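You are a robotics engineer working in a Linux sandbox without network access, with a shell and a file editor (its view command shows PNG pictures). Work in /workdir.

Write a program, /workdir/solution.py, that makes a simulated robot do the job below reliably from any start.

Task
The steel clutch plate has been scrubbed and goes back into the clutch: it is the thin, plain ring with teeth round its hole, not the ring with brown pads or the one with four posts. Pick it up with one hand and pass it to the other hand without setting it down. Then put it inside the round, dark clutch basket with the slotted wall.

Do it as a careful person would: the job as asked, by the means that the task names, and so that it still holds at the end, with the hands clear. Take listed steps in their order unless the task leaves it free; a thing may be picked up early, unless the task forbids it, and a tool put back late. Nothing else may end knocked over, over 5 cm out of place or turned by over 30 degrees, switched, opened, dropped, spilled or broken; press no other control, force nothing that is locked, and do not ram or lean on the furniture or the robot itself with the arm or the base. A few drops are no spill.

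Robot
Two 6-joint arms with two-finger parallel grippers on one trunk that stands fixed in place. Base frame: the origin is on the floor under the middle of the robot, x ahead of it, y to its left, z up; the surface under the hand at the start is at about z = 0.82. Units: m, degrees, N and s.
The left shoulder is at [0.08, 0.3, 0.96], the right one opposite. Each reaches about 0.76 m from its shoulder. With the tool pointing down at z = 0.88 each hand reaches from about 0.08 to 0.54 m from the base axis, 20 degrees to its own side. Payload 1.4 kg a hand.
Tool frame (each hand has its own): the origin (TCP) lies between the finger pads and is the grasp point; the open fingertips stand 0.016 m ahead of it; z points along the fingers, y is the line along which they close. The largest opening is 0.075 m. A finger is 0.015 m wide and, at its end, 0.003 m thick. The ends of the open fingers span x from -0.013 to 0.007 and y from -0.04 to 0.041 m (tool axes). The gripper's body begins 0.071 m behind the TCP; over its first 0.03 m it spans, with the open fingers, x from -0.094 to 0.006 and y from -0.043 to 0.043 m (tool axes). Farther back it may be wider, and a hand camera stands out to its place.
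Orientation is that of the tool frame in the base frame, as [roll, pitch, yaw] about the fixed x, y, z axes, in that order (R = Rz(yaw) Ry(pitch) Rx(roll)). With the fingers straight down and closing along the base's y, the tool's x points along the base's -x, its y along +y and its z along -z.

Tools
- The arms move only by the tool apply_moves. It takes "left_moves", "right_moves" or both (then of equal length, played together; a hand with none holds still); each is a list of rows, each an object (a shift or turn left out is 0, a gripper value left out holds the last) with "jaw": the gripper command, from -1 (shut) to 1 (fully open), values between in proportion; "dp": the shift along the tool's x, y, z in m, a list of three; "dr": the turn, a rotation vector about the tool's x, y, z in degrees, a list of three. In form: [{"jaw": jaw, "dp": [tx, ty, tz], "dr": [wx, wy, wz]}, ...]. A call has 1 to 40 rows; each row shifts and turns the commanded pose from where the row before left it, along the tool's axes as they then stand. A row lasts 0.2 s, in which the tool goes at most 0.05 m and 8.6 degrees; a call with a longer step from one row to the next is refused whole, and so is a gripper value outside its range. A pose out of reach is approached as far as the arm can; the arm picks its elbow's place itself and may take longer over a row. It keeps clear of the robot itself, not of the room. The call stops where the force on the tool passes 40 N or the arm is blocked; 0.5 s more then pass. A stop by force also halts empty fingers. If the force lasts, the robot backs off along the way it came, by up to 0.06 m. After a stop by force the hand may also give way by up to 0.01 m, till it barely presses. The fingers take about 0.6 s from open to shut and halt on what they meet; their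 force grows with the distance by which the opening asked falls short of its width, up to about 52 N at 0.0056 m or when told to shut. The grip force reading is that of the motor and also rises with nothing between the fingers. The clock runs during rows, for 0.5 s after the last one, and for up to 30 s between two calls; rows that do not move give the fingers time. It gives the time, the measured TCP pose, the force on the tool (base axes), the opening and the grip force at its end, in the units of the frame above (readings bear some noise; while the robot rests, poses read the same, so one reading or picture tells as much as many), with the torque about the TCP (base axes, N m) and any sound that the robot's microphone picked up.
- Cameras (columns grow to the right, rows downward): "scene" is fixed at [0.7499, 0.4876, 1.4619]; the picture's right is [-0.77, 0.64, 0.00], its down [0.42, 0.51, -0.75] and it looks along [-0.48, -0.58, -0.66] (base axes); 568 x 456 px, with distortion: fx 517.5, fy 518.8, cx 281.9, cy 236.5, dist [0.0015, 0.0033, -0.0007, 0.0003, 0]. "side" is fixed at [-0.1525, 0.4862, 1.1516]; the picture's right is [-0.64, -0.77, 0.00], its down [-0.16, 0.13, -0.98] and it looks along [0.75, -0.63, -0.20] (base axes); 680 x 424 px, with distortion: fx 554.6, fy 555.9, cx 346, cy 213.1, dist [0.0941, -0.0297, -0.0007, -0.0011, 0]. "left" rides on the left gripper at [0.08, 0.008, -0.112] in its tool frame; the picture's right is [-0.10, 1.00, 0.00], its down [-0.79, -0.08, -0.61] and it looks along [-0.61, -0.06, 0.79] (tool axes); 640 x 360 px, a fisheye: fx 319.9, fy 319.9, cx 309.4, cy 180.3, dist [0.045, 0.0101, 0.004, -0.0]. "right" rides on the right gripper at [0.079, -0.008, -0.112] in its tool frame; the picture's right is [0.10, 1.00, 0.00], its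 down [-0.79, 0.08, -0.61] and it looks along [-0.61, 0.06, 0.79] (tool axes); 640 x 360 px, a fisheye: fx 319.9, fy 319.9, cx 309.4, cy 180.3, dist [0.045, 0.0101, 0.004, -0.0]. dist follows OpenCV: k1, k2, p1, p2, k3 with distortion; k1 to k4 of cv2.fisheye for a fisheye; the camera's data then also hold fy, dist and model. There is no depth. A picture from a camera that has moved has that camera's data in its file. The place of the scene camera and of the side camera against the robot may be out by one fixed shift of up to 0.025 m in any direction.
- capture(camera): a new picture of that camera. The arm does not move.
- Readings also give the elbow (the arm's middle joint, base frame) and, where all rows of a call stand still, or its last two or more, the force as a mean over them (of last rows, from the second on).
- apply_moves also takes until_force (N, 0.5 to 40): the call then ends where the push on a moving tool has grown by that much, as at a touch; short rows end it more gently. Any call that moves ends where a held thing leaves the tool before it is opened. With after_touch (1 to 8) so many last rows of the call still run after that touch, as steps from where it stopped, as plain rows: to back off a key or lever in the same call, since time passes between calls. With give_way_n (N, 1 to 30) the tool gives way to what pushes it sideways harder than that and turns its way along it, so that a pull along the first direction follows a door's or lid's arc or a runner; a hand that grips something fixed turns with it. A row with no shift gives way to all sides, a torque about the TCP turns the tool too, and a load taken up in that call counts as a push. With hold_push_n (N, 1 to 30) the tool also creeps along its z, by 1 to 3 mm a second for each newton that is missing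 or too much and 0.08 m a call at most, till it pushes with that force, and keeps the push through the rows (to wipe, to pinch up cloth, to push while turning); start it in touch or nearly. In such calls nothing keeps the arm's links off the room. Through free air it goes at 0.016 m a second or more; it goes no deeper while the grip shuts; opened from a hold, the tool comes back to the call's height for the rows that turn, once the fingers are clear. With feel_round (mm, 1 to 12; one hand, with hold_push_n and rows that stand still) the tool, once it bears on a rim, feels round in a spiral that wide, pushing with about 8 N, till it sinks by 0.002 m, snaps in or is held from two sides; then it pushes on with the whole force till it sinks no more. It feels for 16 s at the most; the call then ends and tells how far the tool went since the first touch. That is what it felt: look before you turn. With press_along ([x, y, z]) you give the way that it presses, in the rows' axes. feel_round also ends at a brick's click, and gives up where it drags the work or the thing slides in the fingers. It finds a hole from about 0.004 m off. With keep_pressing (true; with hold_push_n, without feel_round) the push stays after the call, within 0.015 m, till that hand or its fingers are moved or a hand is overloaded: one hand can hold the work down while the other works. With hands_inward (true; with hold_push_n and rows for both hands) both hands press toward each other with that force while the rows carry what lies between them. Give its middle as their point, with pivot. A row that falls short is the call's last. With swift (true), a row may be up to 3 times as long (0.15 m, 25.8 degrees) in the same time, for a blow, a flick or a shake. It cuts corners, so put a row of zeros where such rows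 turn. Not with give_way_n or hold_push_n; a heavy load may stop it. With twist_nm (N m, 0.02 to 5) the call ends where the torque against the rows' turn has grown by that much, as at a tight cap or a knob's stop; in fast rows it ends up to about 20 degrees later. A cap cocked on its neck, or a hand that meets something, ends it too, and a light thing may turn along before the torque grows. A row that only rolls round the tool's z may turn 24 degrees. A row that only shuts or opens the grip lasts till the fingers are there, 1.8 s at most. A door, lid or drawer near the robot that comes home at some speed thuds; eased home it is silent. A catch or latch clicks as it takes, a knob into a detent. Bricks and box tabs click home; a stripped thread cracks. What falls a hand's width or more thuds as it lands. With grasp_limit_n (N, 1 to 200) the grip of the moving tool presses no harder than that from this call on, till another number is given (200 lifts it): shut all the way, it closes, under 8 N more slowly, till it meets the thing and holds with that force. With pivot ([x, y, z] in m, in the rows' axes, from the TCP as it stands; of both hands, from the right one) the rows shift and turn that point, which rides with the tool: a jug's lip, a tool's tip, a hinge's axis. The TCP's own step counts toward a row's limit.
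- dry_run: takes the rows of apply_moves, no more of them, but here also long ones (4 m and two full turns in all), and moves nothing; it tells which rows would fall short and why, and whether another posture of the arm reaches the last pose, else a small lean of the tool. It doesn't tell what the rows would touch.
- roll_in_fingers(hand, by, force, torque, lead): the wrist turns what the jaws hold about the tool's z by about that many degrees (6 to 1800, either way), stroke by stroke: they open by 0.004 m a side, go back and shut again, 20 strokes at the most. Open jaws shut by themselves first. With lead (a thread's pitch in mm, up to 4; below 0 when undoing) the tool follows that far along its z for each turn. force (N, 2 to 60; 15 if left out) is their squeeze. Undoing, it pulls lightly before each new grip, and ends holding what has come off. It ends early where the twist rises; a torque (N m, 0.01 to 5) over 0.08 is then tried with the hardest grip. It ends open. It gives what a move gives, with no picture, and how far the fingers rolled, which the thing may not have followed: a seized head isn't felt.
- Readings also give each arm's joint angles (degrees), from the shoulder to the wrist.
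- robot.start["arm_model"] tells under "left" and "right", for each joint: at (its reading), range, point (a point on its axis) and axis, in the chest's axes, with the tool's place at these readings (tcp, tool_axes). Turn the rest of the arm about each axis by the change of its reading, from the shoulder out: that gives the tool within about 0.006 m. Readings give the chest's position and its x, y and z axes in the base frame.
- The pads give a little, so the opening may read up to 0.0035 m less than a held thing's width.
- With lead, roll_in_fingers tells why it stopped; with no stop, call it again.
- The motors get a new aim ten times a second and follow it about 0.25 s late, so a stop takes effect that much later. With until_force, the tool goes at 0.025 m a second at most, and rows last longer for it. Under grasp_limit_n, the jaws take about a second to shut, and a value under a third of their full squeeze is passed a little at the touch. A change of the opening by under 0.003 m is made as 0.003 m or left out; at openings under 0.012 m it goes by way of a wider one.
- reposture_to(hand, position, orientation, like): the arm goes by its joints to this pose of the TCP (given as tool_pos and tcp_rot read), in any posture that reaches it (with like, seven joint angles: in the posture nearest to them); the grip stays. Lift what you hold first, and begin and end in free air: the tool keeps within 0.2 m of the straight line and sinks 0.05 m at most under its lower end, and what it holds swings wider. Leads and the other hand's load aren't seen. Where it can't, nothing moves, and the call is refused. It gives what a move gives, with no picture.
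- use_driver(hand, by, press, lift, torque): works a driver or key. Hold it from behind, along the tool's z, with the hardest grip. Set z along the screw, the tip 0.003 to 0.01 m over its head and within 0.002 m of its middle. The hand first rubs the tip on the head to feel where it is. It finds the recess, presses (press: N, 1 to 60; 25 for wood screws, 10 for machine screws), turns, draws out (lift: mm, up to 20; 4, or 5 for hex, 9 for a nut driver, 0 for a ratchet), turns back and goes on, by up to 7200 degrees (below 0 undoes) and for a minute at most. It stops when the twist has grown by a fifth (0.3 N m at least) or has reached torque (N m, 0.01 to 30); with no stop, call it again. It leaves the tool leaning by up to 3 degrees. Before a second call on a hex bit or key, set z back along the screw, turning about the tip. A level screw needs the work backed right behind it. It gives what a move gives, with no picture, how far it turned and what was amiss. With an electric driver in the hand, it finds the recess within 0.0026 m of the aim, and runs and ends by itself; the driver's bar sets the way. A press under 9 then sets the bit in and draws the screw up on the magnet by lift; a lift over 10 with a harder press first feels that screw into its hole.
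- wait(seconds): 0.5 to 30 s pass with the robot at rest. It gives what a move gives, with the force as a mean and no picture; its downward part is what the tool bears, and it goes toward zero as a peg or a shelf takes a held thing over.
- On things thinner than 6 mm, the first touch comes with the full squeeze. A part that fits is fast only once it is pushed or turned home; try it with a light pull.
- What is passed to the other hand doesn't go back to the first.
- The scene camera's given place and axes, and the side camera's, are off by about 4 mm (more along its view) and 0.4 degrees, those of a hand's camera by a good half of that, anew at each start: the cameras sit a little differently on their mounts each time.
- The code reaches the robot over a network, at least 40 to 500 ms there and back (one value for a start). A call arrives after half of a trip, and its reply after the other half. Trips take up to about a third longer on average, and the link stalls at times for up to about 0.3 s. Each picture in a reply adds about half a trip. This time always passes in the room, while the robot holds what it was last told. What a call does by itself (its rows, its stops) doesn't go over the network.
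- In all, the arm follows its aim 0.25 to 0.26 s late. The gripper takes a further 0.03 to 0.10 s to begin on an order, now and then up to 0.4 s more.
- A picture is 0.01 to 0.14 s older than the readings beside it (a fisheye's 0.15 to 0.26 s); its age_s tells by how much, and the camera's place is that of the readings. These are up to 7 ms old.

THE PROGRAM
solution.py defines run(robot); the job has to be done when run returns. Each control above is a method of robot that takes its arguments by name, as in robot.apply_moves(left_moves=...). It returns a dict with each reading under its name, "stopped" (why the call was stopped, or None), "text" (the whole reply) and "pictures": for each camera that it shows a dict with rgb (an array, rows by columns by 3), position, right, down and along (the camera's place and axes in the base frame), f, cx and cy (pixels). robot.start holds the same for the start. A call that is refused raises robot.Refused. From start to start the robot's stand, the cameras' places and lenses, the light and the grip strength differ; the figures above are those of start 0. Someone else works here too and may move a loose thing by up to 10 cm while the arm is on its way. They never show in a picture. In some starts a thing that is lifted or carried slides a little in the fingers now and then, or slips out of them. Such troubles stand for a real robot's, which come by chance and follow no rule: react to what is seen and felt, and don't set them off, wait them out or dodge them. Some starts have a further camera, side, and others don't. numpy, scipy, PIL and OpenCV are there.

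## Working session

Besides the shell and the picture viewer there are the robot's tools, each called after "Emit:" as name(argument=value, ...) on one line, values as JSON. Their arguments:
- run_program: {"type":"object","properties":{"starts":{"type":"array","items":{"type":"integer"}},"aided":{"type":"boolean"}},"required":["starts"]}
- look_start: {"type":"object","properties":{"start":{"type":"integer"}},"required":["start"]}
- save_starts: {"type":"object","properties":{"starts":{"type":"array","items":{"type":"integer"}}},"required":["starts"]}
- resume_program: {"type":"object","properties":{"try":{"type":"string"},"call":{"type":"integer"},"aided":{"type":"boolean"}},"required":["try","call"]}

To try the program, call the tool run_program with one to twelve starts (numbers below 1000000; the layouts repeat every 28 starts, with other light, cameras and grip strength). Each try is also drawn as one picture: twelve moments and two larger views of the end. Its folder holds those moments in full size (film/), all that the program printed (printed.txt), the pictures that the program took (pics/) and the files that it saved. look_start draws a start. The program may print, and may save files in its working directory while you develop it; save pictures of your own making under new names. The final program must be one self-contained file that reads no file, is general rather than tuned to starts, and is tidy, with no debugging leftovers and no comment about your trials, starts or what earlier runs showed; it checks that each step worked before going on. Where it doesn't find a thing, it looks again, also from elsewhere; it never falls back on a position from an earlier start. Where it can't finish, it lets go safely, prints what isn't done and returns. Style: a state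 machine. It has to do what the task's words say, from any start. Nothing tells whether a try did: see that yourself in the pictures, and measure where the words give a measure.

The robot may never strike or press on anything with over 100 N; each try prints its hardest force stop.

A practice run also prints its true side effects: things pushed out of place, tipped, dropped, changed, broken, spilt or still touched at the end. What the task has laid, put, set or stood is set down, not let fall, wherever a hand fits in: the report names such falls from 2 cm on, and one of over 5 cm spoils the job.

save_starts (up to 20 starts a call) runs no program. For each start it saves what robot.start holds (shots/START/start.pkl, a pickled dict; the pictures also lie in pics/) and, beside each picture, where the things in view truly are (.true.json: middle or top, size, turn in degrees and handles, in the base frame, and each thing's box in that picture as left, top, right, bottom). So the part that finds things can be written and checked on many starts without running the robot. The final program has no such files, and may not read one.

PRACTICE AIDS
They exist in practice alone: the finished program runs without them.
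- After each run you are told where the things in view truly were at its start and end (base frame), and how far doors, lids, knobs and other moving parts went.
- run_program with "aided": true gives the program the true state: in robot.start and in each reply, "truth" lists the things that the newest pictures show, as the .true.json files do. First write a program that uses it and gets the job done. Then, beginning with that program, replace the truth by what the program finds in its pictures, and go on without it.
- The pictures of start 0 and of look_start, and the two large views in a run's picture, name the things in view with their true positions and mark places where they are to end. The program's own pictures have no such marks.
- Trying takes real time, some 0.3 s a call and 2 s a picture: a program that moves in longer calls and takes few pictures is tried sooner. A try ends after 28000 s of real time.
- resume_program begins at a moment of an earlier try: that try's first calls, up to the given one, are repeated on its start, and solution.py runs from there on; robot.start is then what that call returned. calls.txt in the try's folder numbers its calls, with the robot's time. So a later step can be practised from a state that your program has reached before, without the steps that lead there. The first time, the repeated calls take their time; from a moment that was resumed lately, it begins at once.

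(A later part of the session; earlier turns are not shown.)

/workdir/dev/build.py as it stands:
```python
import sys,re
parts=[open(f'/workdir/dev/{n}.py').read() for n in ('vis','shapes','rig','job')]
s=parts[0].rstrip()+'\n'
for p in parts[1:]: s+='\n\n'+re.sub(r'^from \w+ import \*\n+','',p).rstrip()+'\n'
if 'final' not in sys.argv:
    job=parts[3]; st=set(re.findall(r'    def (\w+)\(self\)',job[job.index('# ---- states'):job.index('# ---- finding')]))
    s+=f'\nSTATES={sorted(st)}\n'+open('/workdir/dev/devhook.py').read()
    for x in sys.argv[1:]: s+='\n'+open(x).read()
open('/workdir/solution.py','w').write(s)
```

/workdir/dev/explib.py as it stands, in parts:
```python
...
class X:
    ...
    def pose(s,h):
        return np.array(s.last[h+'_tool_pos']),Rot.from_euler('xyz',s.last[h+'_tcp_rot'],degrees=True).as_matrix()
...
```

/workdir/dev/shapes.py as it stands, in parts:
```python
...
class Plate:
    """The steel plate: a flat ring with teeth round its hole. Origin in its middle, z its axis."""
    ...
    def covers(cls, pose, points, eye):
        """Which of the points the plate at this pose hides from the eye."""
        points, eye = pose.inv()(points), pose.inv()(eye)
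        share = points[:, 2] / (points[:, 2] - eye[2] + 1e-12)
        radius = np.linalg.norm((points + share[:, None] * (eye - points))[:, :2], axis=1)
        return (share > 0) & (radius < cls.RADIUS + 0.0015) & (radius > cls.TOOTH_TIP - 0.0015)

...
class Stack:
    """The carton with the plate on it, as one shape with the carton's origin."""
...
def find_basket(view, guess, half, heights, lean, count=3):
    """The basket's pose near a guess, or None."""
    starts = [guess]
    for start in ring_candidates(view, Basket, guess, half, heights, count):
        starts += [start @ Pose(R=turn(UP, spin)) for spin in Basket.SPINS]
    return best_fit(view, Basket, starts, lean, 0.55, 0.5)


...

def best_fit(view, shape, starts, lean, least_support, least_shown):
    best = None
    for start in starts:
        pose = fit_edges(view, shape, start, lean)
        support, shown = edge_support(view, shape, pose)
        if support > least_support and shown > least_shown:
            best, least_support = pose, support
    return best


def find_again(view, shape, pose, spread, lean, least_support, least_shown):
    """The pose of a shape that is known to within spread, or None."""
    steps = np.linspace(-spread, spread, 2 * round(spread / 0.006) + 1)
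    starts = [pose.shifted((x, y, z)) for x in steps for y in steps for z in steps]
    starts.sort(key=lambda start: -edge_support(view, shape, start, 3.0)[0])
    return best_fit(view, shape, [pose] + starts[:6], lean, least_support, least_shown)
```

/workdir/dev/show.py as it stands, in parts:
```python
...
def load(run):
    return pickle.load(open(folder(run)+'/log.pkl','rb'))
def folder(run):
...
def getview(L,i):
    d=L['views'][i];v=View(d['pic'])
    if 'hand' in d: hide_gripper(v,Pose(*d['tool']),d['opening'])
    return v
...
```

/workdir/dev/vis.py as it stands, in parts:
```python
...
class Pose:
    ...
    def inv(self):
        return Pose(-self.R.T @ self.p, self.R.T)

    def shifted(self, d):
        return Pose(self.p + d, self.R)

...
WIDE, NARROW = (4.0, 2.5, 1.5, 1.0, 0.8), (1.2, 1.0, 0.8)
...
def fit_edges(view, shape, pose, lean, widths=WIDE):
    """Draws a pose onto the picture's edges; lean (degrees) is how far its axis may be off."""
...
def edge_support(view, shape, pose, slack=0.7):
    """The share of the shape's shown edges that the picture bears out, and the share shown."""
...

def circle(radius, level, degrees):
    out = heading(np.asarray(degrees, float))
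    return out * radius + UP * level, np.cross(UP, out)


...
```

```bash
cd /workdir; for f in runs/008_* runs/009_* runs/010_*; do echo $f $(sed -n '/== lower/,/== release/p' $f/trace.txt | grep Basket | sed -E 's/.*Basket \[ *([-0-9.]+) +([-0-9.]+) +([-0-9.]+) *\].*sup \[([0-9.]+) +([0-9.]+) *\].*/(\1,\2,\3 s\4 \5)/' | head -4); done; python3 dev/show.py 10:16 8,9,10,13,14,16 3 1
```

```text
runs/008_start0 (484.3,-154.8,807.3 s0.73 0.45) (481.7,-151.6,807.4 s0.78 0.55) (481.2,-151.7,806.9 s0.84 0.62) (481.1,-151.9,807.4 s0.83 0.64)
runs/008_start1 (534.5,-156.8,821.3 s0.72 0.38) (535.2,-155.3,820.8 s0.65 0.44) (534.4,-155.2,820.6 s0.69 0.55) (534.8,-155.1,821.1 s0.68 0.63)
runs/008_start2 (482.5,-104.8,807.6 s0.67 0.4) (481.,-107.2,808.7 s0.7 0.47) (480.4,-105.1,808.4 s0.74 0.55) (479.5,-105.5,808.6 s0.69 0.64)
runs/008_start3 (484.3,-150.9,818.1 s0.73 0.4) (482.2,-148.8,816. s0.73 0.41) (482.4,-150.7,816.3 s0.74 0.55) (482.8,-151.5,816.3 s0.7 0.62)
runs/009_start10 (529.9,-143.1,835.4 s0.71 0.52) (527.,-139.7,835.8 s0.68 0.46) (526.4,-137.1,834.9 s0.69 0.53) (527.4,-138.6,834.2 s0.69 0.6)
runs/009_start3 (484.5,-151.3,818.4 s0.72 0.4) (483.1,-150.2,819.7 s0.74 0.49) (482.8,-151.,820. s0.78 0.59) (482.2,-148.5,819.3 s0.81 0.6)
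runs/009_start4 (533.3,-156.2,816.4 s0.68 0.43) (532.3,-154.7,819.1 s0.7 0.23) (530.4,-152.3,819.6 s0.65 0.46) (531.1,-154.6,819.9 s0.68 0.65)
runs/009_start5 (483.6,-95.3,823.2 s0.76 0.45) (480.9,-92.1,823.3 s0.77 0.44) (480.6,-91.6,822.1 s0.75 0.54) (480.7,-90.6,821.9 s0.81 0.59)
runs/009_start6 (480.8,-147.8,829.3 s0.79 0.54) (479.2,-144.9,829.6 s0.78 0.47) (478.,-143.6,828.9 s0.77 0.55) (479.1,-143.5,828.3 s0.74 0.64)
runs/009_start7 (531.4,-154.4,816.5 s0.73 0.42) (529.7,-153.1,817. s0.76 0.47) (529.2,-151.2,816.8 s0.76 0.58) (529.3,-151.,816.3 s0.74 0.63)
runs/009_start8 (487.1,-100.4,822.4 s0.72 0.52) (487.,-98.3,820.8 s0.72 0.46) (485.9,-97.8,820.9 s0.78 0.58) (486.1,-96.9,820.8 s0.77 0.67)
runs/009_start9 (480.8,-151.9,818.3 s0.72 0.46) (479.9,-151.4,819.1 s0.75 0.45) (480.1,-151.2,818.6 s0.78 0.55) (480.2,-151.2,819. s0.72 0.58)
runs/010_start11 (491.2,-103.2,809.1 s0.73 0.44) (488.3,-99.6,809. s0.73 0.44) (488.7,-100.2,809.3 s0.78 0.55) (488.7,-100.8,809.5 s0.78 0.62)
runs/010_start12 (480.3,-157.,810.2 s0.72 0.36) (478.8,-158.4,809.4 s0.78 0.46) (478.6,-157.9,809.2 s0.76 0.55) (478.2,-159.5,809.9 s0.76 0.65)
runs/010_start13 (528.8,-153.2,817.8 s0.74 0.49) (527.,-150.7,818.1 s0.71 0.46) (527.5,-152.,817.5 s0.74 0.54) (527.9,-152.1,818.6 s0.74 0.63)
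runs/010_start14 (483.6,-99.1,826.1 s0.8 0.45) (483.5,-98.4,827.1 s0.81 0.48) (481.1,-97.8,826.9 s0.81 0.58) (481.2,-95.4,826.3 s0.81 0.65)
runs/010_start15 (483.3,-152.9,820.6 s0.7 0.5) (482.2,-150.6,820.3 s0.77 0.51) (481.,-149.6,819.6 s0.77 0.6) (481.8,-149.,819.7 s0.75 0.65)
runs/010_start16 (532.7,-146.3,827.8 s0.64 0.42) (533.6,-133.5,806.4 s0.64 0.21) v11 Basket NONE (529.3,-137.4,820.4 s0.63 1.)
runs/010_start17 (489.2,-100.8,828. s0.78 0.46) (486.6,-96.9,827.2 s0.74 0.44) (487.5,-95.8,827.6 s0.8 0.56) (488.6,-97.4,827.5 s0.76 0.64)
runs/010_start4 (533.4,-156.2,816.7 s0.7 0.45) (531.7,-153.6,817.3 s0.68 0.46) (531.7,-155.2,817.5 s0.71 0.54) (532.,-154.8,817.4 s0.72 0.63)
```

View /tmp/a.png

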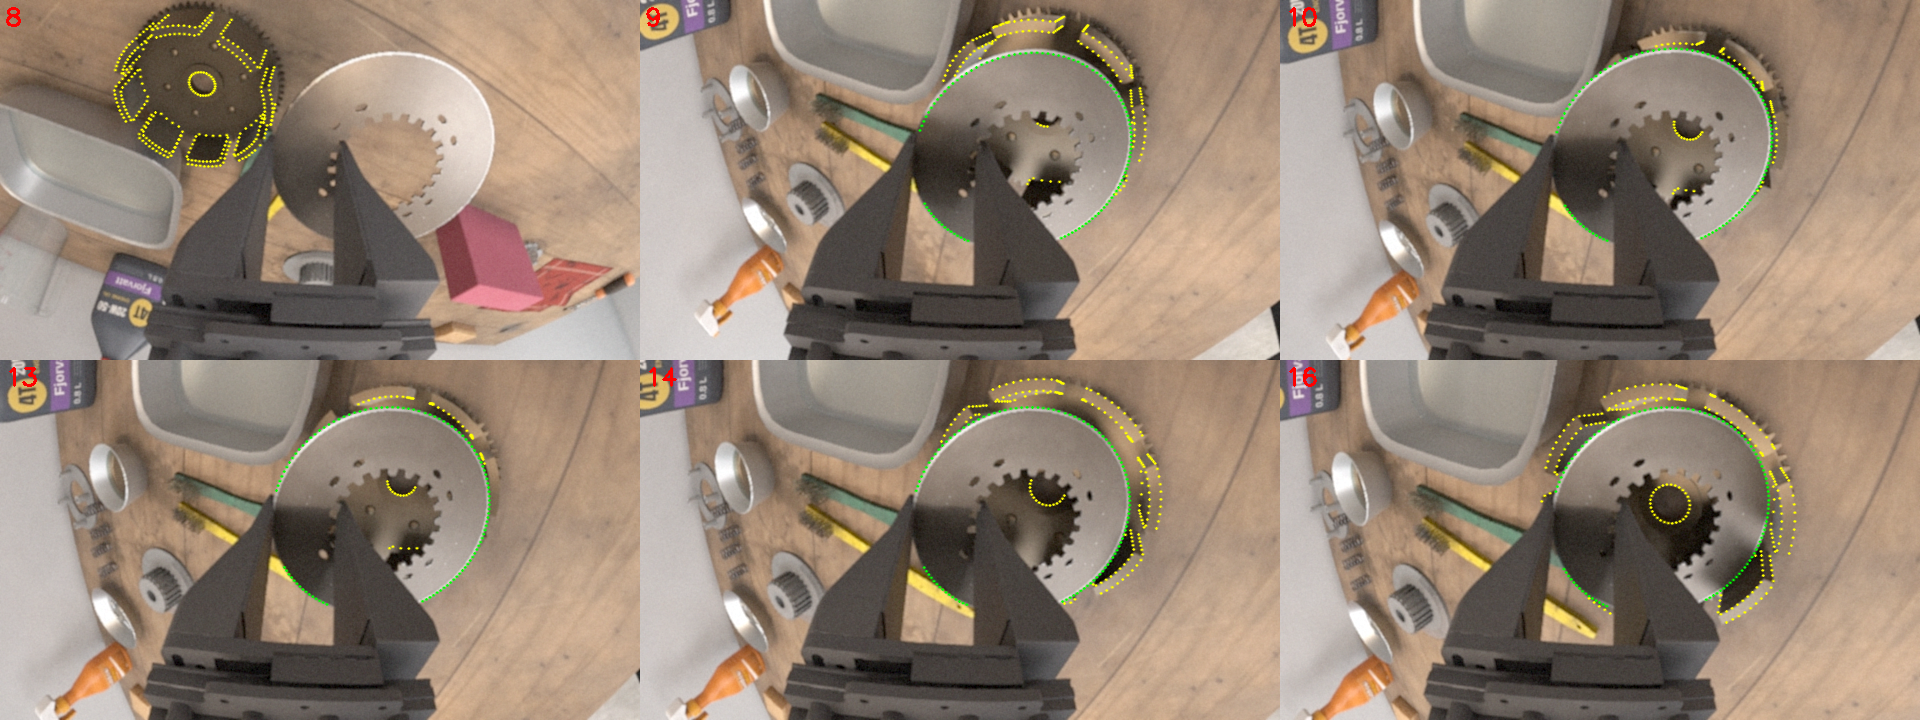

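```bash
cd /workdir/dev; cat > t6.py <<'E'
from show import *
import multiprocessing as mp
def covers_m(m):
    def covers(cls, pose, points, eye):
        points, eye = pose.inv()(points), pose.inv()(eye)
        share = points[:, 2] / (points[:, 2] - eye[2] + 1e-12)
        radius = np.linalg.norm((points + share[:, None] * (eye - points))[:, :2], axis=1)
        return (share > 0) & (radius < cls.RADIUS + m) & (radius > cls.TOOTH_TIP - 0.0015)
    return classmethod(covers)
def again(view, shape, pose, spread, lean):
    steps = np.linspace(-spread, spread, 2 * round(spread / 0.006) + 1)
    starts = [pose.shifted((x, y, z)) for x in steps for y in steps for z in steps]
    def ev(s,slack):
        a,b=edge_support(view, shape, s, slack); return (a-0.3)*b
    starts.sort(key=lambda s:-ev(s,3.0))
    fits=[fit_edges(view,shape,s,lean) for s in [pose]+starts[:6]]+[fit_edges(view,shape,pose,lean,NARROW)]
    return max(fits,key=lambda f:ev(f,.7))
def job(d):
    L=pickle.load(open(d+'/log.pkl','rb'));out=[]
    fs=[f for f in L['fits'] if f[2]=='Basket' and f[4] is not None and f[5][-1]==0.15]
    ref=np.median([f[3][0] for f in fs[-4:] if f[3] is not None],axis=0)
    for f in fs[:3]+(fs[3:6] if 'start16' in d else []):
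        v=getview(L,f[0]);v.screen=Pose(*f[4]);g=Pose(*f[5][1][0])
        s=f'{d[-11:]} v{f[0]} old {None if f[3] is None else ((f[3][0]-ref)*1000).round(0)}'
        for m in (.0015,.003):
            Plate.covers=covers_m(m)
            r=again(v,Basket,g,.012 if f is fs[0] else .006,2)
            s+=f' | {((r.p-ref)*1000).round(0)} {np.round(edge_support(v,Basket,r),2)}'
        out.append(s)
    return out
with mp.Pool(4) as p:
    for o in p.map(job,sorted(glob.glob('/workdir/runs/00[89]_*')+glob.glob('/workdir/runs/010_*'))): print('\n'.join(o))
E
time python3 t6.py; nproc
```

```text
/008_start0 v9 old [ 4. -3. -1.] | [ 4. -2. -1.] [0.72 0.45] | [ 4. -2. -1.] [0.72 0.43]
/008_start0 v10 old [ 1.  1. -1.] | [ 1.  1. -1.] [0.78 0.55] | [ 1.  1. -1.] [0.78 0.53]
/008_start0 v11 old [ 1.  1. -1.] | [ 1.  1. -1.] [0.84 0.62] | [ 1.  1. -1.] [0.83 0.58]
/008_start1 v10 old [-0. -2.  0.] | [-0. -2.  0.] [0.72 0.38] | [-0. -2.  0.] [0.72 0.36]
/008_start1 v11 old [ 0. -0. -0.] | [ 0. -0. -0.] [0.65 0.44] | [ 0. -0. -0.] [0.65 0.41]
/008_start1 v12 old [-0. -0. -0.] | [-0. -0. -0.] [0.69 0.55] | [-0.  0. -0.] [0.68 0.53]
/008_start2 v11 old [ 3.  2. -2.] | [ 3.  2. -2.] [0.67 0.4 ] | [ 3.  2. -2.] [0.68 0.37]
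/008_start2 v12 old [ 1. -1. -0.] | [ 1. -1. -0.] [0.7  0.47] | [ 1. -1. -0.] [0.72 0.44]
/008_start2 v13 old [ 1.  1. -1.] | [ 1.  1. -1.] [0.74 0.55] | [ 1.  1. -1.] [0.73 0.51]
/008_start3 v19 old [2. 1. 2.] | [2. 1. 2.] [0.73 0.4 ] | [2. 1. 2.] [0.74 0.39]
/008_start3 v20 old [-0.  3. -0.] | [-0.  3. -0.] [0.73 0.41] | [ 0.  3. -0.] [0.73 0.37]
/008_start3 v21 old [ 0.  1. -0.] | [ 0.  1. -0.] [0.74 0.55] | [ 0.  1. -0.] [0.75 0.53]
009_start10 v9 old [ 2. -4.  2.] | [ 2. -4.  2.] [0.71 0.52] | [ 2. -4.  2.] [0.71 0.5 ]
009_start10 v10 old [-1. -1.  2.] | [-1. -1.  2.] [0.68 0.46] | [-1. -1.  2.] [0.67 0.44]
009_start10 v11 old [-1.  2.  1.] | [-1.  2.  1.] [0.69 0.53] | [-1.  2.  1.] [0.69 0.5 ]
/009_start3 v11 old [ 2. -1. -1.] | [ 2. -1. -1.] [0.72 0.4 ] | [ 2. -1. -1.] [0.72 0.36]
/009_start3 v12 old [1. 0. 0.] | [1. 0. 0.] [0.74 0.49] | [1. 0. 0.] [0.72 0.45]
/009_start3 v13 old [ 1. -1.  1.] | [ 1. -1.  1.] [0.78 0.59] | [ 1. -1.  1.] [0.78 0.56]
/009_start4 v10 old [ 2. -2. -4.] | [ 2. -2. -4.] [0.68 0.43] | [ 2. -2. -4.] [0.66 0.38]
/009_start4 v11 old [ 1. -0. -1.] | [ 1. -0. -1.] [0.7  0.23] | [ 1. -0. -1.] [0.71 0.21]
/009_start4 v12 old [-1.  2. -0.] | [-1.  2. -0.] [0.65 0.46] | [-1.  2. -1.] [0.68 0.38]
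/009_start5 v10 old [ 3. -3.  2.] | [ 3. -3.  2.] [0.76 0.45] | [ 3. -3.  2.] [0.75 0.42]
/009_start5 v11 old [-0.  0.  2.] | [-0.  0.  2.] [0.77 0.44] | [-0.  0.  2.] [0.76 0.43]
/009_start5 v12 old [-0.  1.  0.] | [-0.  1.  0.] [0.75 0.54] | [-0.  1.  0.] [0.75 0.51]
/009_start6 v12 old [ 2. -4.  1.] | [ 2. -4.  1.] [0.79 0.54] | [ 2. -4.  1.] [0.79 0.51]
/009_start6 v13 old [ 0. -1.  1.] | [ 0. -1.  1.] [0.78 0.47] | [ 0. -1.  1.] [0.77 0.45]
/009_start6 v14 old [-1.  1.  1.] | [-1.  1.  1.] [0.77 0.55] | [-1.  1.  1.] [0.77 0.53]
/009_start7 v9 old [ 2. -2. -0.] | [ 2. -2. -0.] [0.72 0.43] | [ 2. -2. -0.] [0.72 0.41]
/009_start7 v10 old [ 0. -1.  0.] | [ 0. -1.  0.] [0.76 0.47] | [ 0. -1.  0.] [0.74 0.41]
/009_start7 v11 old [-0.  1.  0.] | [0. 1. 0.] [0.76 0.58] | [0. 1. 0.] [0.76 0.53]
/009_start8 v10 old [ 1. -2.  2.] | [ 1. -2.  2.] [0.72 0.52] | [ 1. -2.  2.] [0.73 0.5 ]
/009_start8 v11 old [1. 0. 0.] | [1. 0. 0.] [0.73 0.46] | [1. 0. 0.] [0.72 0.44]
/009_start8 v12 old [-0.  1.  0.] | [-0.  1.  0.] [0.78 0.58] | [-0.  1.  0.] [0.77 0.54]
/009_start9 v10 old [ 1. -1. -0.] | [ 1. -1. -0.] [0.72 0.46] | [ 1. -1. -0.] [0.72 0.43]
/009_start9 v11 old [0. 0. 0.] | [0. 0. 1.] [0.75 0.45] | [0. 0. 1.] [0.74 0.42]
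/009_start9 v12 old [ 0.  0. -0.] | [ 0.  0. -0.] [0.78 0.55] | [ 0.  0. -0.] [0.78 0.52]
010_start11 v11 old [ 3. -2. -1.] | [ 3. -2. -1.] [0.73 0.44] | [ 3. -2. -1.] [0.72 0.42]
010_start11 v12 old [-0.  2. -1.] | [-0.  2. -1.] [0.73 0.44] | [-0.  2. -1.] [0.72 0.38]
010_start11 v13 old [ 0.  1. -0.] | [ 0.  1. -0.] [0.78 0.55] | [ 0.  1. -0.] [0.78 0.53]
010_start12 v10 old [ 2.  2. -0.] | [ 2.  2. -0.] [0.72 0.36] | [ 2.  2. -0.] [0.71 0.33]
010_start12 v11 old [ 1.  1. -1.] | [ 1.  1. -1.] [0.78 0.46] | [ 1.  1. -1.] [0.77 0.44]
010_start12 v12 old [ 1.  1. -1.] | [ 1.  1. -1.] [0.76 0.55] | [ 1.  1. -1.] [0.75 0.52]
010_start13 v11 old [ 1. -1. -1.] | [ 1. -1. -1.] [0.74 0.49] | [ 1. -1. -1.] [0.73 0.46]
010_start13 v12 old [-1.  2. -1.] | [-1.  2. -1.] [0.71 0.46] | [-0.  2. -1.] [0.69 0.4 ]
010_start13 v13 old [-0.  1. -1.] | [ 0.  1. -1.] [0.74 0.54] | [ 0.  0. -1.] [0.74 0.51]
010_start14 v11 old [ 2. -1.  0.] | [ 2. -1.  0.] [0.8  0.45] | [ 2. -1.  0.] [0.79 0.41]
010_start14 v12 old [ 2. -1.  1.] | [ 2. -1.  1.] [0.81 0.48] | [ 2. -0.  1.] [0.8  0.47]
010_start14 v13 old [-1.  0.  1.] | [-1.  0.  1.] [0.81 0.58] | [-1. -0.  1.] [0.8  0.53]
010_start15 v11 old [ 2. -3.  1.] | [ 2. -3.  1.] [0.7 0.5] | [ 2. -3.  1.] [0.69 0.46]
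010_start15 v12 old [ 1. -0.  1.] | [ 1. -0.  1.] [0.77 0.51] | [ 1. -0.  1.] [0.77 0.48]
010_start15 v13 old [-1.  1. -0.] | [-1.  1. -0.] [0.77 0.6 ] | [-1.  1. -0.] [0.77 0.57]
010_start16 v9 old [ 4. -7.  2.] | [ 4. -7.  2.] [0.64 0.42] | [ 4. -7.  2.] [0.64 0.39]
010_start16 v10 old [  5.   6. -20.] | [ 3. -3.  0.] [0.66 0.41] | [ 3. -3.  0.] [0.68 0.32]
010_start16 v11 old None | [ 1.  0. -4.] [0.48 0.59] | [1. 1. 0.] [0.65 0.57]
010_start16 v13 old [  3.   6. -21.] | [ 1. -1.  0.] [0.72 0.37] | [ 1. -1.  0.] [0.72 0.3 ]
010_start16 v14 old [ 0. -1. -0.] | [ 0. -1. -0.] [0.68 0.52] | [ 0. -1. -0.] [0.68 0.5 ]
010_start16 v15 old [-1.  0.  1.] | [-1.  0.  1.] [0.7  0.54] | [-1.  0.  1.] [0.69 0.48]
010_start17 v10 old [ 1. -3.  0.] | [ 1. -3.  0.] [0.78 0.46] | [ 1. -3.  0.] [0.78 0.43]
010_start17 v11 old [-2.  1. -0.] | [-2.  1. -0.] [0.75 0.44] | [-2.  1. -0.] [0.73 0.41]
010_start17 v12 old [-1.  2.  0.] | [-1.  2.  0.] [0.8  0.56] | [-1.  2.  0.] [0.8  0.52]
/010_start4 v11 old [ 2. -1. -1.] | [ 2. -1. -1.] [0.7  0.45] | [ 2. -1. -1.] [0.69 0.43]
/010_start4 v12 old [ 0.  1. -0.] | [ 0.  1. -0.] [0.68 0.46] | [ 0.  1. -0.] [0.67 0.43]
/010_start4 v13 old [ 0. -0. -0.] | [ 0. -0. -0.] [0.71 0.54] | [ 0. -0. -0.] [0.7  0.52]
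2
real	0m15.257s
user	0m29.118s
sys	0m0.347s
```

```bash
cd /workdir/dev; python3 - <<'E'
s=open('shapes.py').read()
old=s[s.index('def best_fit'):]
new='''def best_fit(view, shape, starts, lean, least_support, least_shown):
    """The likeliest of the fits from these starts, or None if the picture does not bear it out."""
    best = max((fit_edges(view, shape, start, lean) for start in starts),
               key=lambda pose: evidence(view, shape, pose))
    support, shown = edge_support(view, shape, best)
    return best if support > least_support and shown > least_shown else None


def find_again(view, shape, pose, spread, lean, least_support, least_shown):
    """The pose of a shape that is known to within spread, or None."""
    steps = np.linspace(-spread, spread, 2 * round(spread / 0.006) + 1)
    starts = [pose.shifted((x, y, z)) for x in steps for y in steps for z in steps]
    starts.sort(key=lambda start: -evidence(view, shape, start, 3.0))
    return best_fit(view, shape, [pose] + starts[:6], lean, least_support, least_shown)
'''
s=s.replace(old,new).replace('(radius < cls.RADIUS + 0.0015)','(radius < cls.RADIUS + 0.003)')
open('shapes.py','w').write(s)
s=open('vis.py').read()
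s=s.replace('''def circle(radius''','''def evidence(view, shape, pose, slack=0.7):
    """How much more of all the shape's edges the picture bears out than it would by chance."""
    support, shown = edge_support(view, shape, pose, slack)
    return (support - 0.3) * shown


def circle(radius''')
open('vis.py','w').write(s)
E
cat > t7.py <<'E'
# re-run all logged best_fit calls with the present code and list those that change
from show import *
import multiprocessing as mp
def job(d):
    L=pickle.load(open(d+'/log.pkl','rb'));out=[]
    for f in L['fits']:
        if f[1]!='best_fit': continue
        v=getview(L,f[0]);v.screen=None if f[4] is None else Pose(*f[4])
        shape=Stack(Pose(),Pose(*L['stack'])) if f[2]=='Stack' else globals()[f[2]]
        r=best_fit(v,shape,[Pose(*x) for x in f[5][1]],*f[5][2:])
        if (r is None)!=(f[3] is None) or (r is not None and np.linalg.norm(r.p-f[3][0])>.002):
            out.append(f'{d[-11:]} v{f[0]} {f[2]} old {None if f[3] is None else (f[3][0]*1000).round(0)} new {None if r is None else ((r.p*1000).round(0),np.round(edge_support(v,shape,r),2))}')
    return out
with mp.Pool(2) as p:
    for o in p.map(job,sorted(sum([glob.glob(f'/workdir/runs/{int(a):03d}_*') for a in sys.argv[1:]],[]))):
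        if o: print('\n'.join(o))
E
time python3 t7.py 8 9 10; python3 build.py
```

```text
/008_start0 v4 Box old [515. 201. 935.] new (array([518., 200., 930.]), array([0.81, 0.75]))
/008_start1 v4 Box old [567. 201. 938.] new (array([565., 199., 940.]), array([0.6 , 0.78]))
/008_start1 v5 Box old [566. 200. 940.] new (array([574., 213., 932.]), array([0.68, 0.74]))
/008_start3 v11 Box old [524. 225. 918.] new (array([517., 206., 928.]), array([0.62, 0.73]))
010_start16 v10 Basket old [ 534. -134.  806.] new (array([ 532., -142.,  826.]), array([0.67, 0.31]))
010_start16 v11 Basket old None new (array([ 530., -138.,  826.]), array([0.65, 0.57]))
010_start16 v13 Basket old [ 532. -133.  805.] new (array([ 529., -140.,  826.]), array([0.72, 0.3 ]))
real	0m27.010s
user	0m49.977s
sys	0m0.483s
```

Emit:
run_program(starts=[18,19,20,21,22,23,24,25,26,27])

```text
start 18: the program ran to its end; ended at 132 s after 60 calls; force stops 0; side effects: none; picture: runs/011_start18/film.png
truly, at the start (base frame, m): steel clutch plate middle [0.52, 0.2, 0.931], turned 0.0 degrees; clutch basket top [0.48, -0.15, 0.825], turned 0.0 degrees; brake cable box middle [0.52, 0.2, 0.875], turned 90.0 degrees; clutch basket middle [0.48, -0.15, 0.84], turned 0.0 degrees; friction disc middle [0.578, 0.341, 0.828], turned 26.0 degrees; friction disc middle [0.578, 0.343, 0.825], turned 13.0 degrees; friction disc middle [0.578, 0.345, 0.822], turned 0.0 degrees; wash tray middle [0.618, -0.255, 0.847], turned 90.0 degrees; green nylon brush middle [0.598, -0.082, 0.83], turned 0.0 degrees; sprocket cover middle [0.611, -0.543, 0.834], turned 88.0 degrees; yellow wire brush middle [0.593, -0.039, 0.83], turned -8.0 degrees; red rag middle [0.628, 0.57, 0.823], its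 own corners [[0.532, 0.436, 0.821], [0.75, 0.47, 0.821], [0.721, 0.704, 0.821], [0.498, 0.673, 0.821]], 99% lying open; clutch hub middle [0.718, 0.07, 0.837], turned 0.0 degrees
truly, at the end (base frame, m): steel clutch plate middle [0.481, -0.152, 0.826], turned -13.0 degrees; clutch basket top [0.481, -0.15, 0.825], turned 0.0 degrees; clutch basket middle [0.481, -0.15, 0.84], turned 0.0 degrees; green nylon brush middle [0.598, -0.082, 0.83], turned 0.0 degrees; wash tray middle [0.618, -0.255, 0.847], turned 90.0 degrees; yellow wire brush middle [0.593, -0.039, 0.83], turned -8.0 degrees; brake cable box middle [0.52, 0.2, 0.875], turned 90.0 degrees; friction disc middle [0.578, 0.341, 0.828], turned 26.0 degrees; friction disc middle [0.578, 0.343, 0.825], turned 13.0 degrees; friction disc middle [0.578, 0.345, 0.822], turned 0.0 degrees; oil dish middle [0.778, -0.07, 0.838], turned 0.0 degrees; clutch hub middle [0.718, 0.07, 0.837], turned 0.0 degrees; sprocket cover middle [0.611, -0.543, 0.834], turned 88.0 degrees; red rag middle [0.628, 0.57, 0.823], its own corners [[0.532, 0.436, 0.821], [0.75, 0.47, 0.821], [0.721, 0.704, 0.821], [0.498, 0.673, 0.821]], 99% lying open; red cap middle [0.878, -0.19, 1.01], turned -90.0 degrees; purple-label oil bottle middle [0.878, -0.19, 0.919], turned -90.0 degrees
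survey locate_plate pinch offer take hand_over locate_basket lower release verify [Done: the plate was passed from hand to hand and lies flat in the basket.]

start 19: the program ran to its end; ended at 109 s after 66 calls; force stops 0; side effects: none; picture: runs/011_start19/film.png
truly, at the start (base frame, m): steel clutch plate middle [0.57, 0.2, 0.931], turned 0.0 degrees; clutch basket top [0.53, -0.15, 0.825], turned 0.0 degrees; brake cable box middle [0.57, 0.2, 0.875], turned 90.0 degrees; clutch basket middle [0.53, -0.15, 0.84], turned 0.0 degrees; friction disc middle [0.628, 0.341, 0.828], turned 26.0 degrees; friction disc middle [0.628, 0.343, 0.825], turned 13.0 degrees; friction disc middle [0.628, 0.345, 0.822], turned 0.0 degrees; right workbench drawer middle [0.571, -0.277, 0.678], slid to 0.0 (shut 0.0, open 0.545); wash tray middle [0.668, -0.255, 0.847], turned 90.0 degrees; green nylon brush middle [0.648, -0.082, 0.83], turned 0.0 degrees; sprocket cover middle [0.661, -0.543, 0.834], turned 88.0 degrees; yellow wire brush middle [0.643, -0.039, 0.83], turned -8.0 degrees; red rag middle [0.678, 0.57, 0.823], its own corners [[0.582, 0.436, 0.821], [0.8, 0.47, 0.821], [0.771, 0.704, 0.821], [0.548, 0.673, 0.821]], 99% lying open; clutch hub middle [0.768, 0.07, 0.837], turned 0.0 degrees
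truly, at the end (base frame, m): steel clutch plate middle [0.532, -0.15, 0.826], turned 52.0 degrees; clutch basket top [0.533, -0.15, 0.825], turned 0.0 degrees; clutch basket middle [0.533, -0.15, 0.84], turned 0.0 degrees; green nylon brush middle [0.648, -0.082, 0.83], turned 0.0 degrees; wash tray middle [0.668, -0.255, 0.847], turned 90.0 degrees; yellow wire brush middle [0.643, -0.039, 0.83], turned -8.0 degrees; brake cable box middle [0.57, 0.2, 0.875], turned 90.0 degrees; right workbench drawer middle [0.571, -0.277, 0.678], slid to 0.0 (shut 0.0, open 0.545); friction disc middle [0.628, 0.341, 0.828], turned 26.0 degrees; friction disc middle [0.628, 0.343, 0.825], turned 13.0 degrees; friction disc middle [0.628, 0.345, 0.822], turned 0.0 degrees; oil dish middle [0.828, -0.07, 0.838], turned 0.0 degrees; clutch hub middle [0.768, 0.07, 0.837], turned 0.0 degrees; sprocket cover middle [0.661, -0.543, 0.834], turned 88.0 degrees; purple-label oil bottle middle [0.928, -0.19, 0.919], turned -90.0 degrees; red cap middle [0.928, -0.19, 1.01], turned -90.0 degrees
truly, parts that move: right workbench drawer slides from 0 (shut) to 545 (open) mm: 0 at the start, 0 to 0 on the way, 0 at the end
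survey locate_plate pinch offer take hand_over locate_basket lower release verify [Done: the plate was passed from hand to hand and lies flat in the basket.]

start 20: the program ran to its end; ended at 106 s after 66 calls; force stops 0; side effects: none; picture: runs/011_start20/film.png
truly, at the start (base frame, m): steel clutch plate middle [0.52, 0.25, 0.931], turned 0.0 degrees; clutch basket top [0.48, -0.1, 0.825], turned 0.0 degrees; brake cable box middle [0.52, 0.25, 0.875], turned 90.0 degrees; clutch basket middle [0.48, -0.1, 0.84], turned 0.0 degrees; wash tray middle [0.618, -0.205, 0.847], turned 90.0 degrees; sprocket cover middle [0.611, -0.493, 0.834], turned 88.0 degrees; friction disc middle [0.578, 0.391, 0.828], turned 26.0 degrees; friction disc middle [0.578, 0.393, 0.825], turned 13.0 degrees; friction disc middle [0.578, 0.395, 0.822], turned 0.0 degrees; green nylon brush middle [0.598, -0.032, 0.83], turned 0.0 degrees; yellow wire brush middle [0.593, 0.011, 0.83], turned -8.0 degrees
truly, at the end (base frame, m): steel clutch plate middle [0.483, -0.1, 0.826], turned 63.0 degrees; clutch basket top [0.483, -0.099, 0.825], turned 0.0 degrees; clutch basket middle [0.483, -0.099, 0.84], turned 0.0 degrees; wash tray middle [0.618, -0.205, 0.847], turned 90.0 degrees; brake cable box middle [0.52, 0.25, 0.875], turned 90.0 degrees; green nylon brush middle [0.598, -0.032, 0.83], turned 0.0 degrees; yellow wire brush middle [0.593, 0.011, 0.83], turned -8.0 degrees; friction disc middle [0.578, 0.391, 0.828], turned 26.0 degrees; friction disc middle [0.578, 0.393, 0.825], turned 13.0 degrees; friction disc middle [0.578, 0.395, 0.822], turned 0.0 degrees; oil dish middle [0.778, -0.02, 0.838], turned 0.0 degrees; clutch hub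 middle [0.718, 0.12, 0.837], turned 0.0 degrees; sprocket cover middle [0.611, -0.493, 0.834], turned 88.0 degrees; red cap middle [0.878, -0.14, 1.01], turned -90.0 degrees; purple-label oil bottle middle [0.878, -0.14, 0.919], turned -90.0 degrees
survey locate_plate pinch offer take hand_over locate_basket lower release verify [Done: the plate was passed from hand to hand and lies flat in the basket.]

start 21: the program ran to its end; ended at 121 s after 68 calls; force stops 0; side effects: none; picture: runs/011_start21/film.png
truly, at the start (base frame, m): steel clutch plate middle [0.52, 0.2, 0.931], turned 0.0 degrees; clutch basket top [0.48, -0.15, 0.825], turned 0.0 degrees; brake cable box middle [0.52, 0.2, 0.875], turned 90.0 degrees; clutch basket middle [0.48, -0.15, 0.84], turned 0.0 degrees; friction disc middle [0.578, 0.341, 0.828], turned 26.0 degrees; friction disc middle [0.578, 0.343, 0.825], turned 13.0 degrees; friction disc middle [0.578, 0.345, 0.822], turned 0.0 degrees; wash tray middle [0.618, -0.255, 0.847], turned 90.0 degrees; green nylon brush middle [0.598, -0.082, 0.83], turned 0.0 degrees; sprocket cover middle [0.611, -0.543, 0.834], turned 88.0 degrees; yellow wire brush middle [0.593, -0.039, 0.83], turned -8.0 degrees; red rag middle [0.628, 0.57, 0.823], its own corners [[0.532, 0.436, 0.821], [0.75, 0.47, 0.821], [0.721, 0.704, 0.821], [0.498, 0.673, 0.821]], 99% lying open; clutch hub middle [0.718, 0.07, 0.837], turned 0.0 degrees; clutch bolt middle [0.839, 0.225, 0.828], turned -12.0 degrees
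truly, at the end (base frame, m): steel clutch plate middle [0.48, -0.15, 0.826], turned 60.0 degrees; clutch basket top [0.482, -0.15, 0.825], turned 0.0 degrees; clutch basket middle [0.482, -0.15, 0.84], turned 0.0 degrees; green nylon brush middle [0.598, -0.082, 0.83], turned 0.0 degrees; wash tray middle [0.618, -0.255, 0.847], turned 90.0 degrees; yellow wire brush middle [0.593, -0.039, 0.83], turned -8.0 degrees; brake cable box middle [0.52, 0.2, 0.875], turned 90.0 degrees; friction disc middle [0.578, 0.341, 0.828], turned 26.0 degrees; friction disc middle [0.578, 0.343, 0.825], turned 13.0 degrees; friction disc middle [0.578, 0.345, 0.822], turned 0.0 degrees; oil dish middle [0.778, -0.07, 0.838], turned 0.0 degrees; clutch hub middle [0.718, 0.07, 0.837], turned 0.0 degrees; sprocket cover middle [0.611, -0.543, 0.834], turned 88.0 degrees; red rag middle [0.628, 0.57, 0.823], its own corners [[0.532, 0.436, 0.821], [0.75, 0.47, 0.821], [0.721, 0.704, 0.821], [0.498, 0.673, 0.821]], 99% lying open; red cap middle [0.878, -0.19, 1.01], turned -90.0 degrees; purple-label oil bottle middle [0.878, -0.19, 0.919], turned -90.0 degrees
survey locate_plate pinch offer take hand_over locate_basket lower release verify [Done: the plate was passed from hand to hand and lies flat in the basket.]

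start 22: the program ran to its end; ended at 102 s after 64 calls; force stops 0; side effects: none; picture: runs/011_start22/film.png
truly, at the start (base frame, m): steel clutch plate middle [0.57, 0.2, 0.931], turned 0.0 degrees; clutch basket top [0.53, -0.15, 0.825], turned 0.0 degrees; brake cable box middle [0.57, 0.2, 0.875], turned 90.0 degrees; clutch basket middle [0.53, -0.15, 0.84], turned 0.0 degrees; friction disc middle [0.628, 0.341, 0.828], turned 26.0 degrees; friction disc middle [0.628, 0.343, 0.825], turned 13.0 degrees; friction disc middle [0.628, 0.345, 0.822], turned 0.0 degrees; wash tray middle [0.668, -0.255, 0.847], turned 90.0 degrees; green nylon brush middle [0.648, -0.082, 0.83], turned 0.0 degrees; sprocket cover middle [0.661, -0.543, 0.834], turned 88.0 degrees; yellow wire brush middle [0.643, -0.039, 0.83], turned -8.0 degrees; red rag middle [0.678, 0.57, 0.823], its own corners [[0.582, 0.436, 0.821], [0.8, 0.47, 0.821], [0.771, 0.704, 0.821], [0.548, 0.673, 0.821]], 99% lying open; clutch hub middle [0.768, 0.07, 0.837], turned 0.0 degrees
truly, at the end (base frame, m): steel clutch plate middle [0.533, -0.152, 0.826], turned 54.0 degrees; clutch basket top [0.533, -0.15, 0.825], turned 0.0 degrees; clutch basket middle [0.533, -0.151, 0.84], turned 0.0 degrees; green nylon brush middle [0.648, -0.082, 0.83], turned 0.0 degrees; wash tray middle [0.668, -0.255, 0.847], turned 90.0 degrees; yellow wire brush middle [0.643, -0.039, 0.83], turned -8.0 degrees; brake cable box middle [0.57, 0.2, 0.875], turned 90.0 degrees; friction disc middle [0.628, 0.341, 0.828], turned 26.0 degrees; friction disc middle [0.628, 0.343, 0.825], turned 13.0 degrees; friction disc middle [0.628, 0.345, 0.822], turned 0.0 degrees; oil dish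 middle [0.828, -0.07, 0.838], turned 0.0 degrees; clutch hub middle [0.768, 0.07, 0.837], turned 0.0 degrees; sprocket cover middle [0.661, -0.543, 0.834], turned 88.0 degrees; purple-label oil bottle middle [0.928, -0.19, 0.919], turned -90.0 degrees; red cap middle [0.928, -0.19, 1.01], turned -90.0 degrees
survey locate_plate pinch offer take hand_over locate_basket lower release verify [Done: the plate was passed from hand to hand and lies flat in the basket.]

start 23: the program ran to its end; ended at 116 s after 67 calls; force stops 0; side effects: none; picture: runs/011_start23/film.png
truly, at the start (base frame, m): steel clutch plate middle [0.52, 0.25, 0.931], turned 0.0 degrees; clutch basket top [0.48, -0.1, 0.825], turned 0.0 degrees; brake cable box middle [0.52, 0.25, 0.875], turned 90.0 degrees; clutch basket middle [0.48, -0.1, 0.84], turned 0.0 degrees; wash tray middle [0.618, -0.205, 0.847], turned 90.0 degrees; sprocket cover middle [0.611, -0.493, 0.834], turned 88.0 degrees; friction disc middle [0.578, 0.391, 0.828], turned 26.0 degrees; friction disc middle [0.578, 0.393, 0.825], turned 13.0 degrees; friction disc middle [0.578, 0.395, 0.822], turned 0.0 degrees; green nylon brush middle [0.598, -0.032, 0.83], turned 0.0 degrees; yellow wire brush middle [0.593, 0.011, 0.83], turned -8.0 degrees
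truly, at the end (base frame, m): steel clutch plate middle [0.481, -0.1, 0.826], turned 58.0 degrees; clutch basket top [0.482, -0.1, 0.825], turned 0.0 degrees; clutch basket middle [0.482, -0.1, 0.84], turned 0.0 degrees; wash tray middle [0.618, -0.205, 0.847], turned 90.0 degrees; green nylon brush middle [0.598, -0.032, 0.83], turned 0.0 degrees; brake cable box middle [0.52, 0.25, 0.875], turned 90.0 degrees; yellow wire brush middle [0.593, 0.011, 0.83], turned -8.0 degrees; friction disc middle [0.578, 0.391, 0.828], turned 26.0 degrees; friction disc middle [0.578, 0.393, 0.825], turned 13.0 degrees; friction disc middle [0.578, 0.395, 0.822], turned 0.0 degrees; oil dish middle [0.778, -0.02, 0.838], turned 0.0 degrees; clutch hub middle [0.718, 0.12, 0.837], turned 0.0 degrees; sprocket cover middle [0.611, -0.493, 0.834], turned 88.0 degrees; red cap middle [0.878, -0.14, 1.01], turned -90.0 degrees; purple-label oil bottle middle [0.878, -0.14, 0.919], turned -90.0 degrees
survey locate_plate pinch offer take hand_over locate_basket lower release verify [Done: the plate was passed from hand to hand and lies flat in the basket.]

start 24: the program ran to its end; ended at 114 s after 66 calls; force stops 0; side effects: none; picture: runs/011_start24/film.png
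truly, at the start (base frame, m): steel clutch plate middle [0.52, 0.2, 0.931], turned 0.0 degrees; clutch basket top [0.48, -0.15, 0.825], turned 0.0 degrees; brake cable box middle [0.52, 0.2, 0.875], turned 90.0 degrees; clutch basket middle [0.48, -0.15, 0.84], turned 0.0 degrees; friction disc middle [0.578, 0.341, 0.828], turned 26.0 degrees; friction disc middle [0.578, 0.343, 0.825], turned 13.0 degrees; friction disc middle [0.578, 0.345, 0.822], turned 0.0 degrees; wash tray middle [0.618, -0.255, 0.847], turned 90.0 degrees; green nylon brush middle [0.598, -0.082, 0.83], turned 0.0 degrees; sprocket cover middle [0.611, -0.543, 0.834], turned 88.0 degrees; yellow wire brush middle [0.593, -0.039, 0.83], turned -8.0 degrees; red rag middle [0.628, 0.57, 0.823], its own corners [[0.532, 0.436, 0.821], [0.75, 0.47, 0.821], [0.721, 0.704, 0.821], [0.498, 0.673, 0.821]], 99% lying open; clutch hub middle [0.718, 0.07, 0.837], turned 0.0 degrees; oil dish middle [0.778, -0.07, 0.838], turned 0.0 degrees; clutch bolt middle [0.839, 0.225, 0.828], turned -12.0 degrees
truly, at the end (base frame, m): steel clutch plate middle [0.48, -0.149, 0.826], turned 67.0 degrees; clutch basket top [0.48, -0.15, 0.825], turned 0.0 degrees; clutch basket middle [0.48, -0.15, 0.84], turned 0.0 degrees; wash tray middle [0.618, -0.255, 0.847], turned 90.0 degrees; green nylon brush middle [0.598, -0.082, 0.83], turned 0.0 degrees; brake cable box middle [0.52, 0.2, 0.875], turned 90.0 degrees; yellow wire brush middle [0.593, -0.039, 0.83], turned -8.0 degrees; friction disc middle [0.578, 0.341, 0.828], turned 26.0 degrees; friction disc middle [0.578, 0.343, 0.825], turned 13.0 degrees; friction disc middle [0.578, 0.345, 0.822], turned 0.0 degrees; oil dish middle [0.778, -0.07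, 0.838], turned 0.0 degrees; clutch hub middle [0.718, 0.07, 0.837], turned 0.0 degrees; sprocket cover middle [0.611, -0.543, 0.834], turned 88.0 degrees; red rag middle [0.628, 0.57, 0.823], its own corners [[0.532, 0.436, 0.821], [0.75, 0.47, 0.821], [0.721, 0.704, 0.821], [0.498, 0.673, 0.821]], 99% lying open; red cap middle [0.878, -0.19, 1.01], turned -90.0 degrees; purple-label oil bottle middle [0.878, -0.19, 0.919], turned -90.0 degrees
survey locate_plate pinch offer take hand_over locate_basket lower release verify [Done: the plate was passed from hand to hand and lies flat in the basket.]

start 25: the program ran to its end; ended at 99 s after 67 calls; force stops 0; side effects: none; picture: runs/011_start25/film.png
truly, at the start (base frame, m): steel clutch plate middle [0.57, 0.2, 0.931], turned 0.0 degrees; clutch basket top [0.53, -0.15, 0.825], turned 0.0 degrees; brake cable box middle [0.57, 0.2, 0.875], turned 90.0 degrees; clutch basket middle [0.53, -0.15, 0.84], turned 0.0 degrees; friction disc middle [0.628, 0.341, 0.828], turned 26.0 degrees; friction disc middle [0.628, 0.343, 0.825], turned 13.0 degrees; friction disc middle [0.628, 0.345, 0.822], turned 0.0 degrees; right workbench drawer middle [0.571, -0.277, 0.678], slid to 0.0 (shut 0.0, open 0.545); wash tray middle [0.668, -0.255, 0.847], turned 90.0 degrees; green nylon brush middle [0.648, -0.082, 0.83], turned 0.0 degrees; sprocket cover middle [0.661, -0.543, 0.834], turned 88.0 degrees; yellow wire brush middle [0.643, -0.039, 0.83], turned -8.0 degrees; red rag middle [0.678, 0.57, 0.823], its own corners [[0.582, 0.436, 0.821], [0.8, 0.47, 0.821], [0.771, 0.704, 0.821], [0.548, 0.673, 0.821]], 99% lying open; clutch hub middle [0.768, 0.07, 0.837], turned 0.0 degrees
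truly, at the end (base frame, m): steel clutch plate middle [0.532, -0.15, 0.826], turned 42.0 degrees; clutch basket top [0.532, -0.15, 0.825], turned 0.0 degrees; clutch basket middle [0.532, -0.15, 0.84], turned 0.0 degrees; green nylon brush middle [0.648, -0.082, 0.83], turned 0.0 degrees; wash tray middle [0.668, -0.255, 0.847], turned 90.0 degrees; yellow wire brush middle [0.643, -0.039, 0.83], turned -8.0 degrees; brake cable box middle [0.57, 0.2, 0.875], turned 90.0 degrees; right workbench drawer middle [0.571, -0.277, 0.678], slid to 0.0 (shut 0.0, open 0.545); friction disc middle [0.628, 0.341, 0.828], turned 26.0 degrees; friction disc middle [0.628, 0.343, 0.825], turned 13.0 degrees; friction disc middle [0.628, 0.345, 0.822], turned 0.0 degrees; oil dish middle [0.828, -0.07, 0.838], turned 0.0 degrees; clutch hub middle [0.768, 0.07, 0.837], turned 0.0 degrees; sprocket cover middle [0.661, -0.543, 0.834], turned 88.0 degrees; red cap middle [0.928, -0.19, 1.01], turned -90.0 degrees; purple-label oil bottle middle [0.928, -0.19, 0.919], turned -90.0 degrees
truly, parts that move: right workbench drawer slides from 0 (shut) to 545 (open) mm: 0 at the start, 0 to 0 on the way, 0 at the end
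survey locate_plate pinch offer take hand_over locate_basket lower release verify [Done: the plate was passed from hand to hand and lies flat in the basket.]

start 26: the program ran to its end; ended at 102 s after 69 calls; force stops 0; side effects: none; picture: runs/011_start26/film.png
truly, at the start (base frame, m): steel clutch plate middle [0.52, 0.25, 0.931], turned 0.0 degrees; clutch basket top [0.48, -0.1, 0.825], turned 0.0 degrees; brake cable box middle [0.52, 0.25, 0.875], turned 90.0 degrees; clutch basket middle [0.48, -0.1, 0.84], turned 0.0 degrees; wash tray middle [0.618, -0.205, 0.847], turned 90.0 degrees; sprocket cover middle [0.611, -0.493, 0.834], turned 88.0 degrees; friction disc middle [0.578, 0.391, 0.828], turned 26.0 degrees; friction disc middle [0.578, 0.393, 0.825], turned 13.0 degrees; friction disc middle [0.578, 0.395, 0.822], turned 0.0 degrees; green nylon brush middle [0.598, -0.032, 0.83], turned 0.0 degrees; yellow wire brush middle [0.593, 0.011, 0.83], turned -8.0 degrees
truly, at the end (base frame, m): steel clutch plate middle [0.482, -0.099, 0.826], turned 47.0 degrees; clutch basket top [0.482, -0.099, 0.825], turned -1.0 degrees; clutch basket middle [0.482, -0.099, 0.84], turned -1.0 degrees; wash tray middle [0.618, -0.205, 0.847], turned 90.0 degrees; green nylon brush middle [0.6, -0.032, 0.83], turned 0.0 degrees; brake cable box middle [0.52, 0.25, 0.875], turned 90.0 degrees; yellow wire brush middle [0.593, 0.011, 0.83], turned -8.0 degrees; friction disc middle [0.578, 0.391, 0.828], turned 26.0 degrees; friction disc middle [0.578, 0.393, 0.825], turned 13.0 degrees; friction disc middle [0.578, 0.395, 0.822], turned 0.0 degrees; oil dish middle [0.778, -0.02, 0.838], turned 0.0 degrees; clutch hub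 middle [0.718, 0.12, 0.837], turned 0.0 degrees; sprocket cover middle [0.611, -0.493, 0.834], turned 88.0 degrees; red cap middle [0.878, -0.14, 1.01], turned -90.0 degrees; purple-label oil bottle middle [0.878, -0.14, 0.919], turned -90.0 degrees
survey locate_plate pinch offer take hand_over locate_basket lower release verify [Done: the plate was passed from hand to hand and lies flat in the basket.]

start 27: the program ran to its end; ended at 113 s after 60 calls; force stops 0; side effects: none; picture: runs/011_start27/film.png
truly, at the start (base frame, m): steel clutch plate middle [0.52, 0.25, 0.931], turned 0.0 degrees; clutch basket top [0.48, -0.1, 0.825], turned 0.0 degrees; brake cable box middle [0.52, 0.25, 0.875], turned 90.0 degrees; clutch basket middle [0.48, -0.1, 0.84], turned 0.0 degrees; wash tray middle [0.618, -0.205, 0.847], turned 90.0 degrees; sprocket cover middle [0.611, -0.493, 0.834], turned 88.0 degrees; friction disc middle [0.578, 0.391, 0.828], turned 26.0 degrees; friction disc middle [0.578, 0.393, 0.825], turned 13.0 degrees; friction disc middle [0.578, 0.395, 0.822], turned 0.0 degrees; green nylon brush middle [0.598, -0.032, 0.83], turned 0.0 degrees; yellow wire brush middle [0.593, 0.011, 0.83], turned -8.0 degrees
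truly, at the end (base frame, m): steel clutch plate middle [0.48, -0.099, 0.826], turned 62.0 degrees; clutch basket top [0.481, -0.1, 0.825], turned 0.0 degrees; clutch basket middle [0.481, -0.1, 0.84], turned 0.0 degrees; wash tray middle [0.618, -0.205, 0.847], turned 90.0 degrees; green nylon brush middle [0.598, -0.032, 0.83], turned 0.0 degrees; brake cable box middle [0.52, 0.25, 0.875], turned 90.0 degrees; yellow wire brush middle [0.593, 0.011, 0.83], turned -8.0 degrees; friction disc middle [0.578, 0.391, 0.828], turned 26.0 degrees; friction disc middle [0.578, 0.393, 0.825], turned 13.0 degrees; friction disc middle [0.578, 0.395, 0.822], turned 0.0 degrees; oil dish middle [0.778, -0.02, 0.838], turned 0.0 degrees; clutch hub middle [0.718, 0.12, 0.837], turned 0.0 degrees; sprocket cover middle [0.611, -0.493, 0.834], turned 88.0 degrees; red cap middle [0.878, -0.14, 1.01], turned -90.0 degrees; purple-label oil bottle middle [0.878, -0.14, 0.919], turned -90.0 degrees
survey locate_plate pinch offer take hand_over locate_basket lower release verify [Done: the plate was passed from hand to hand and lies flat in the basket.]
```

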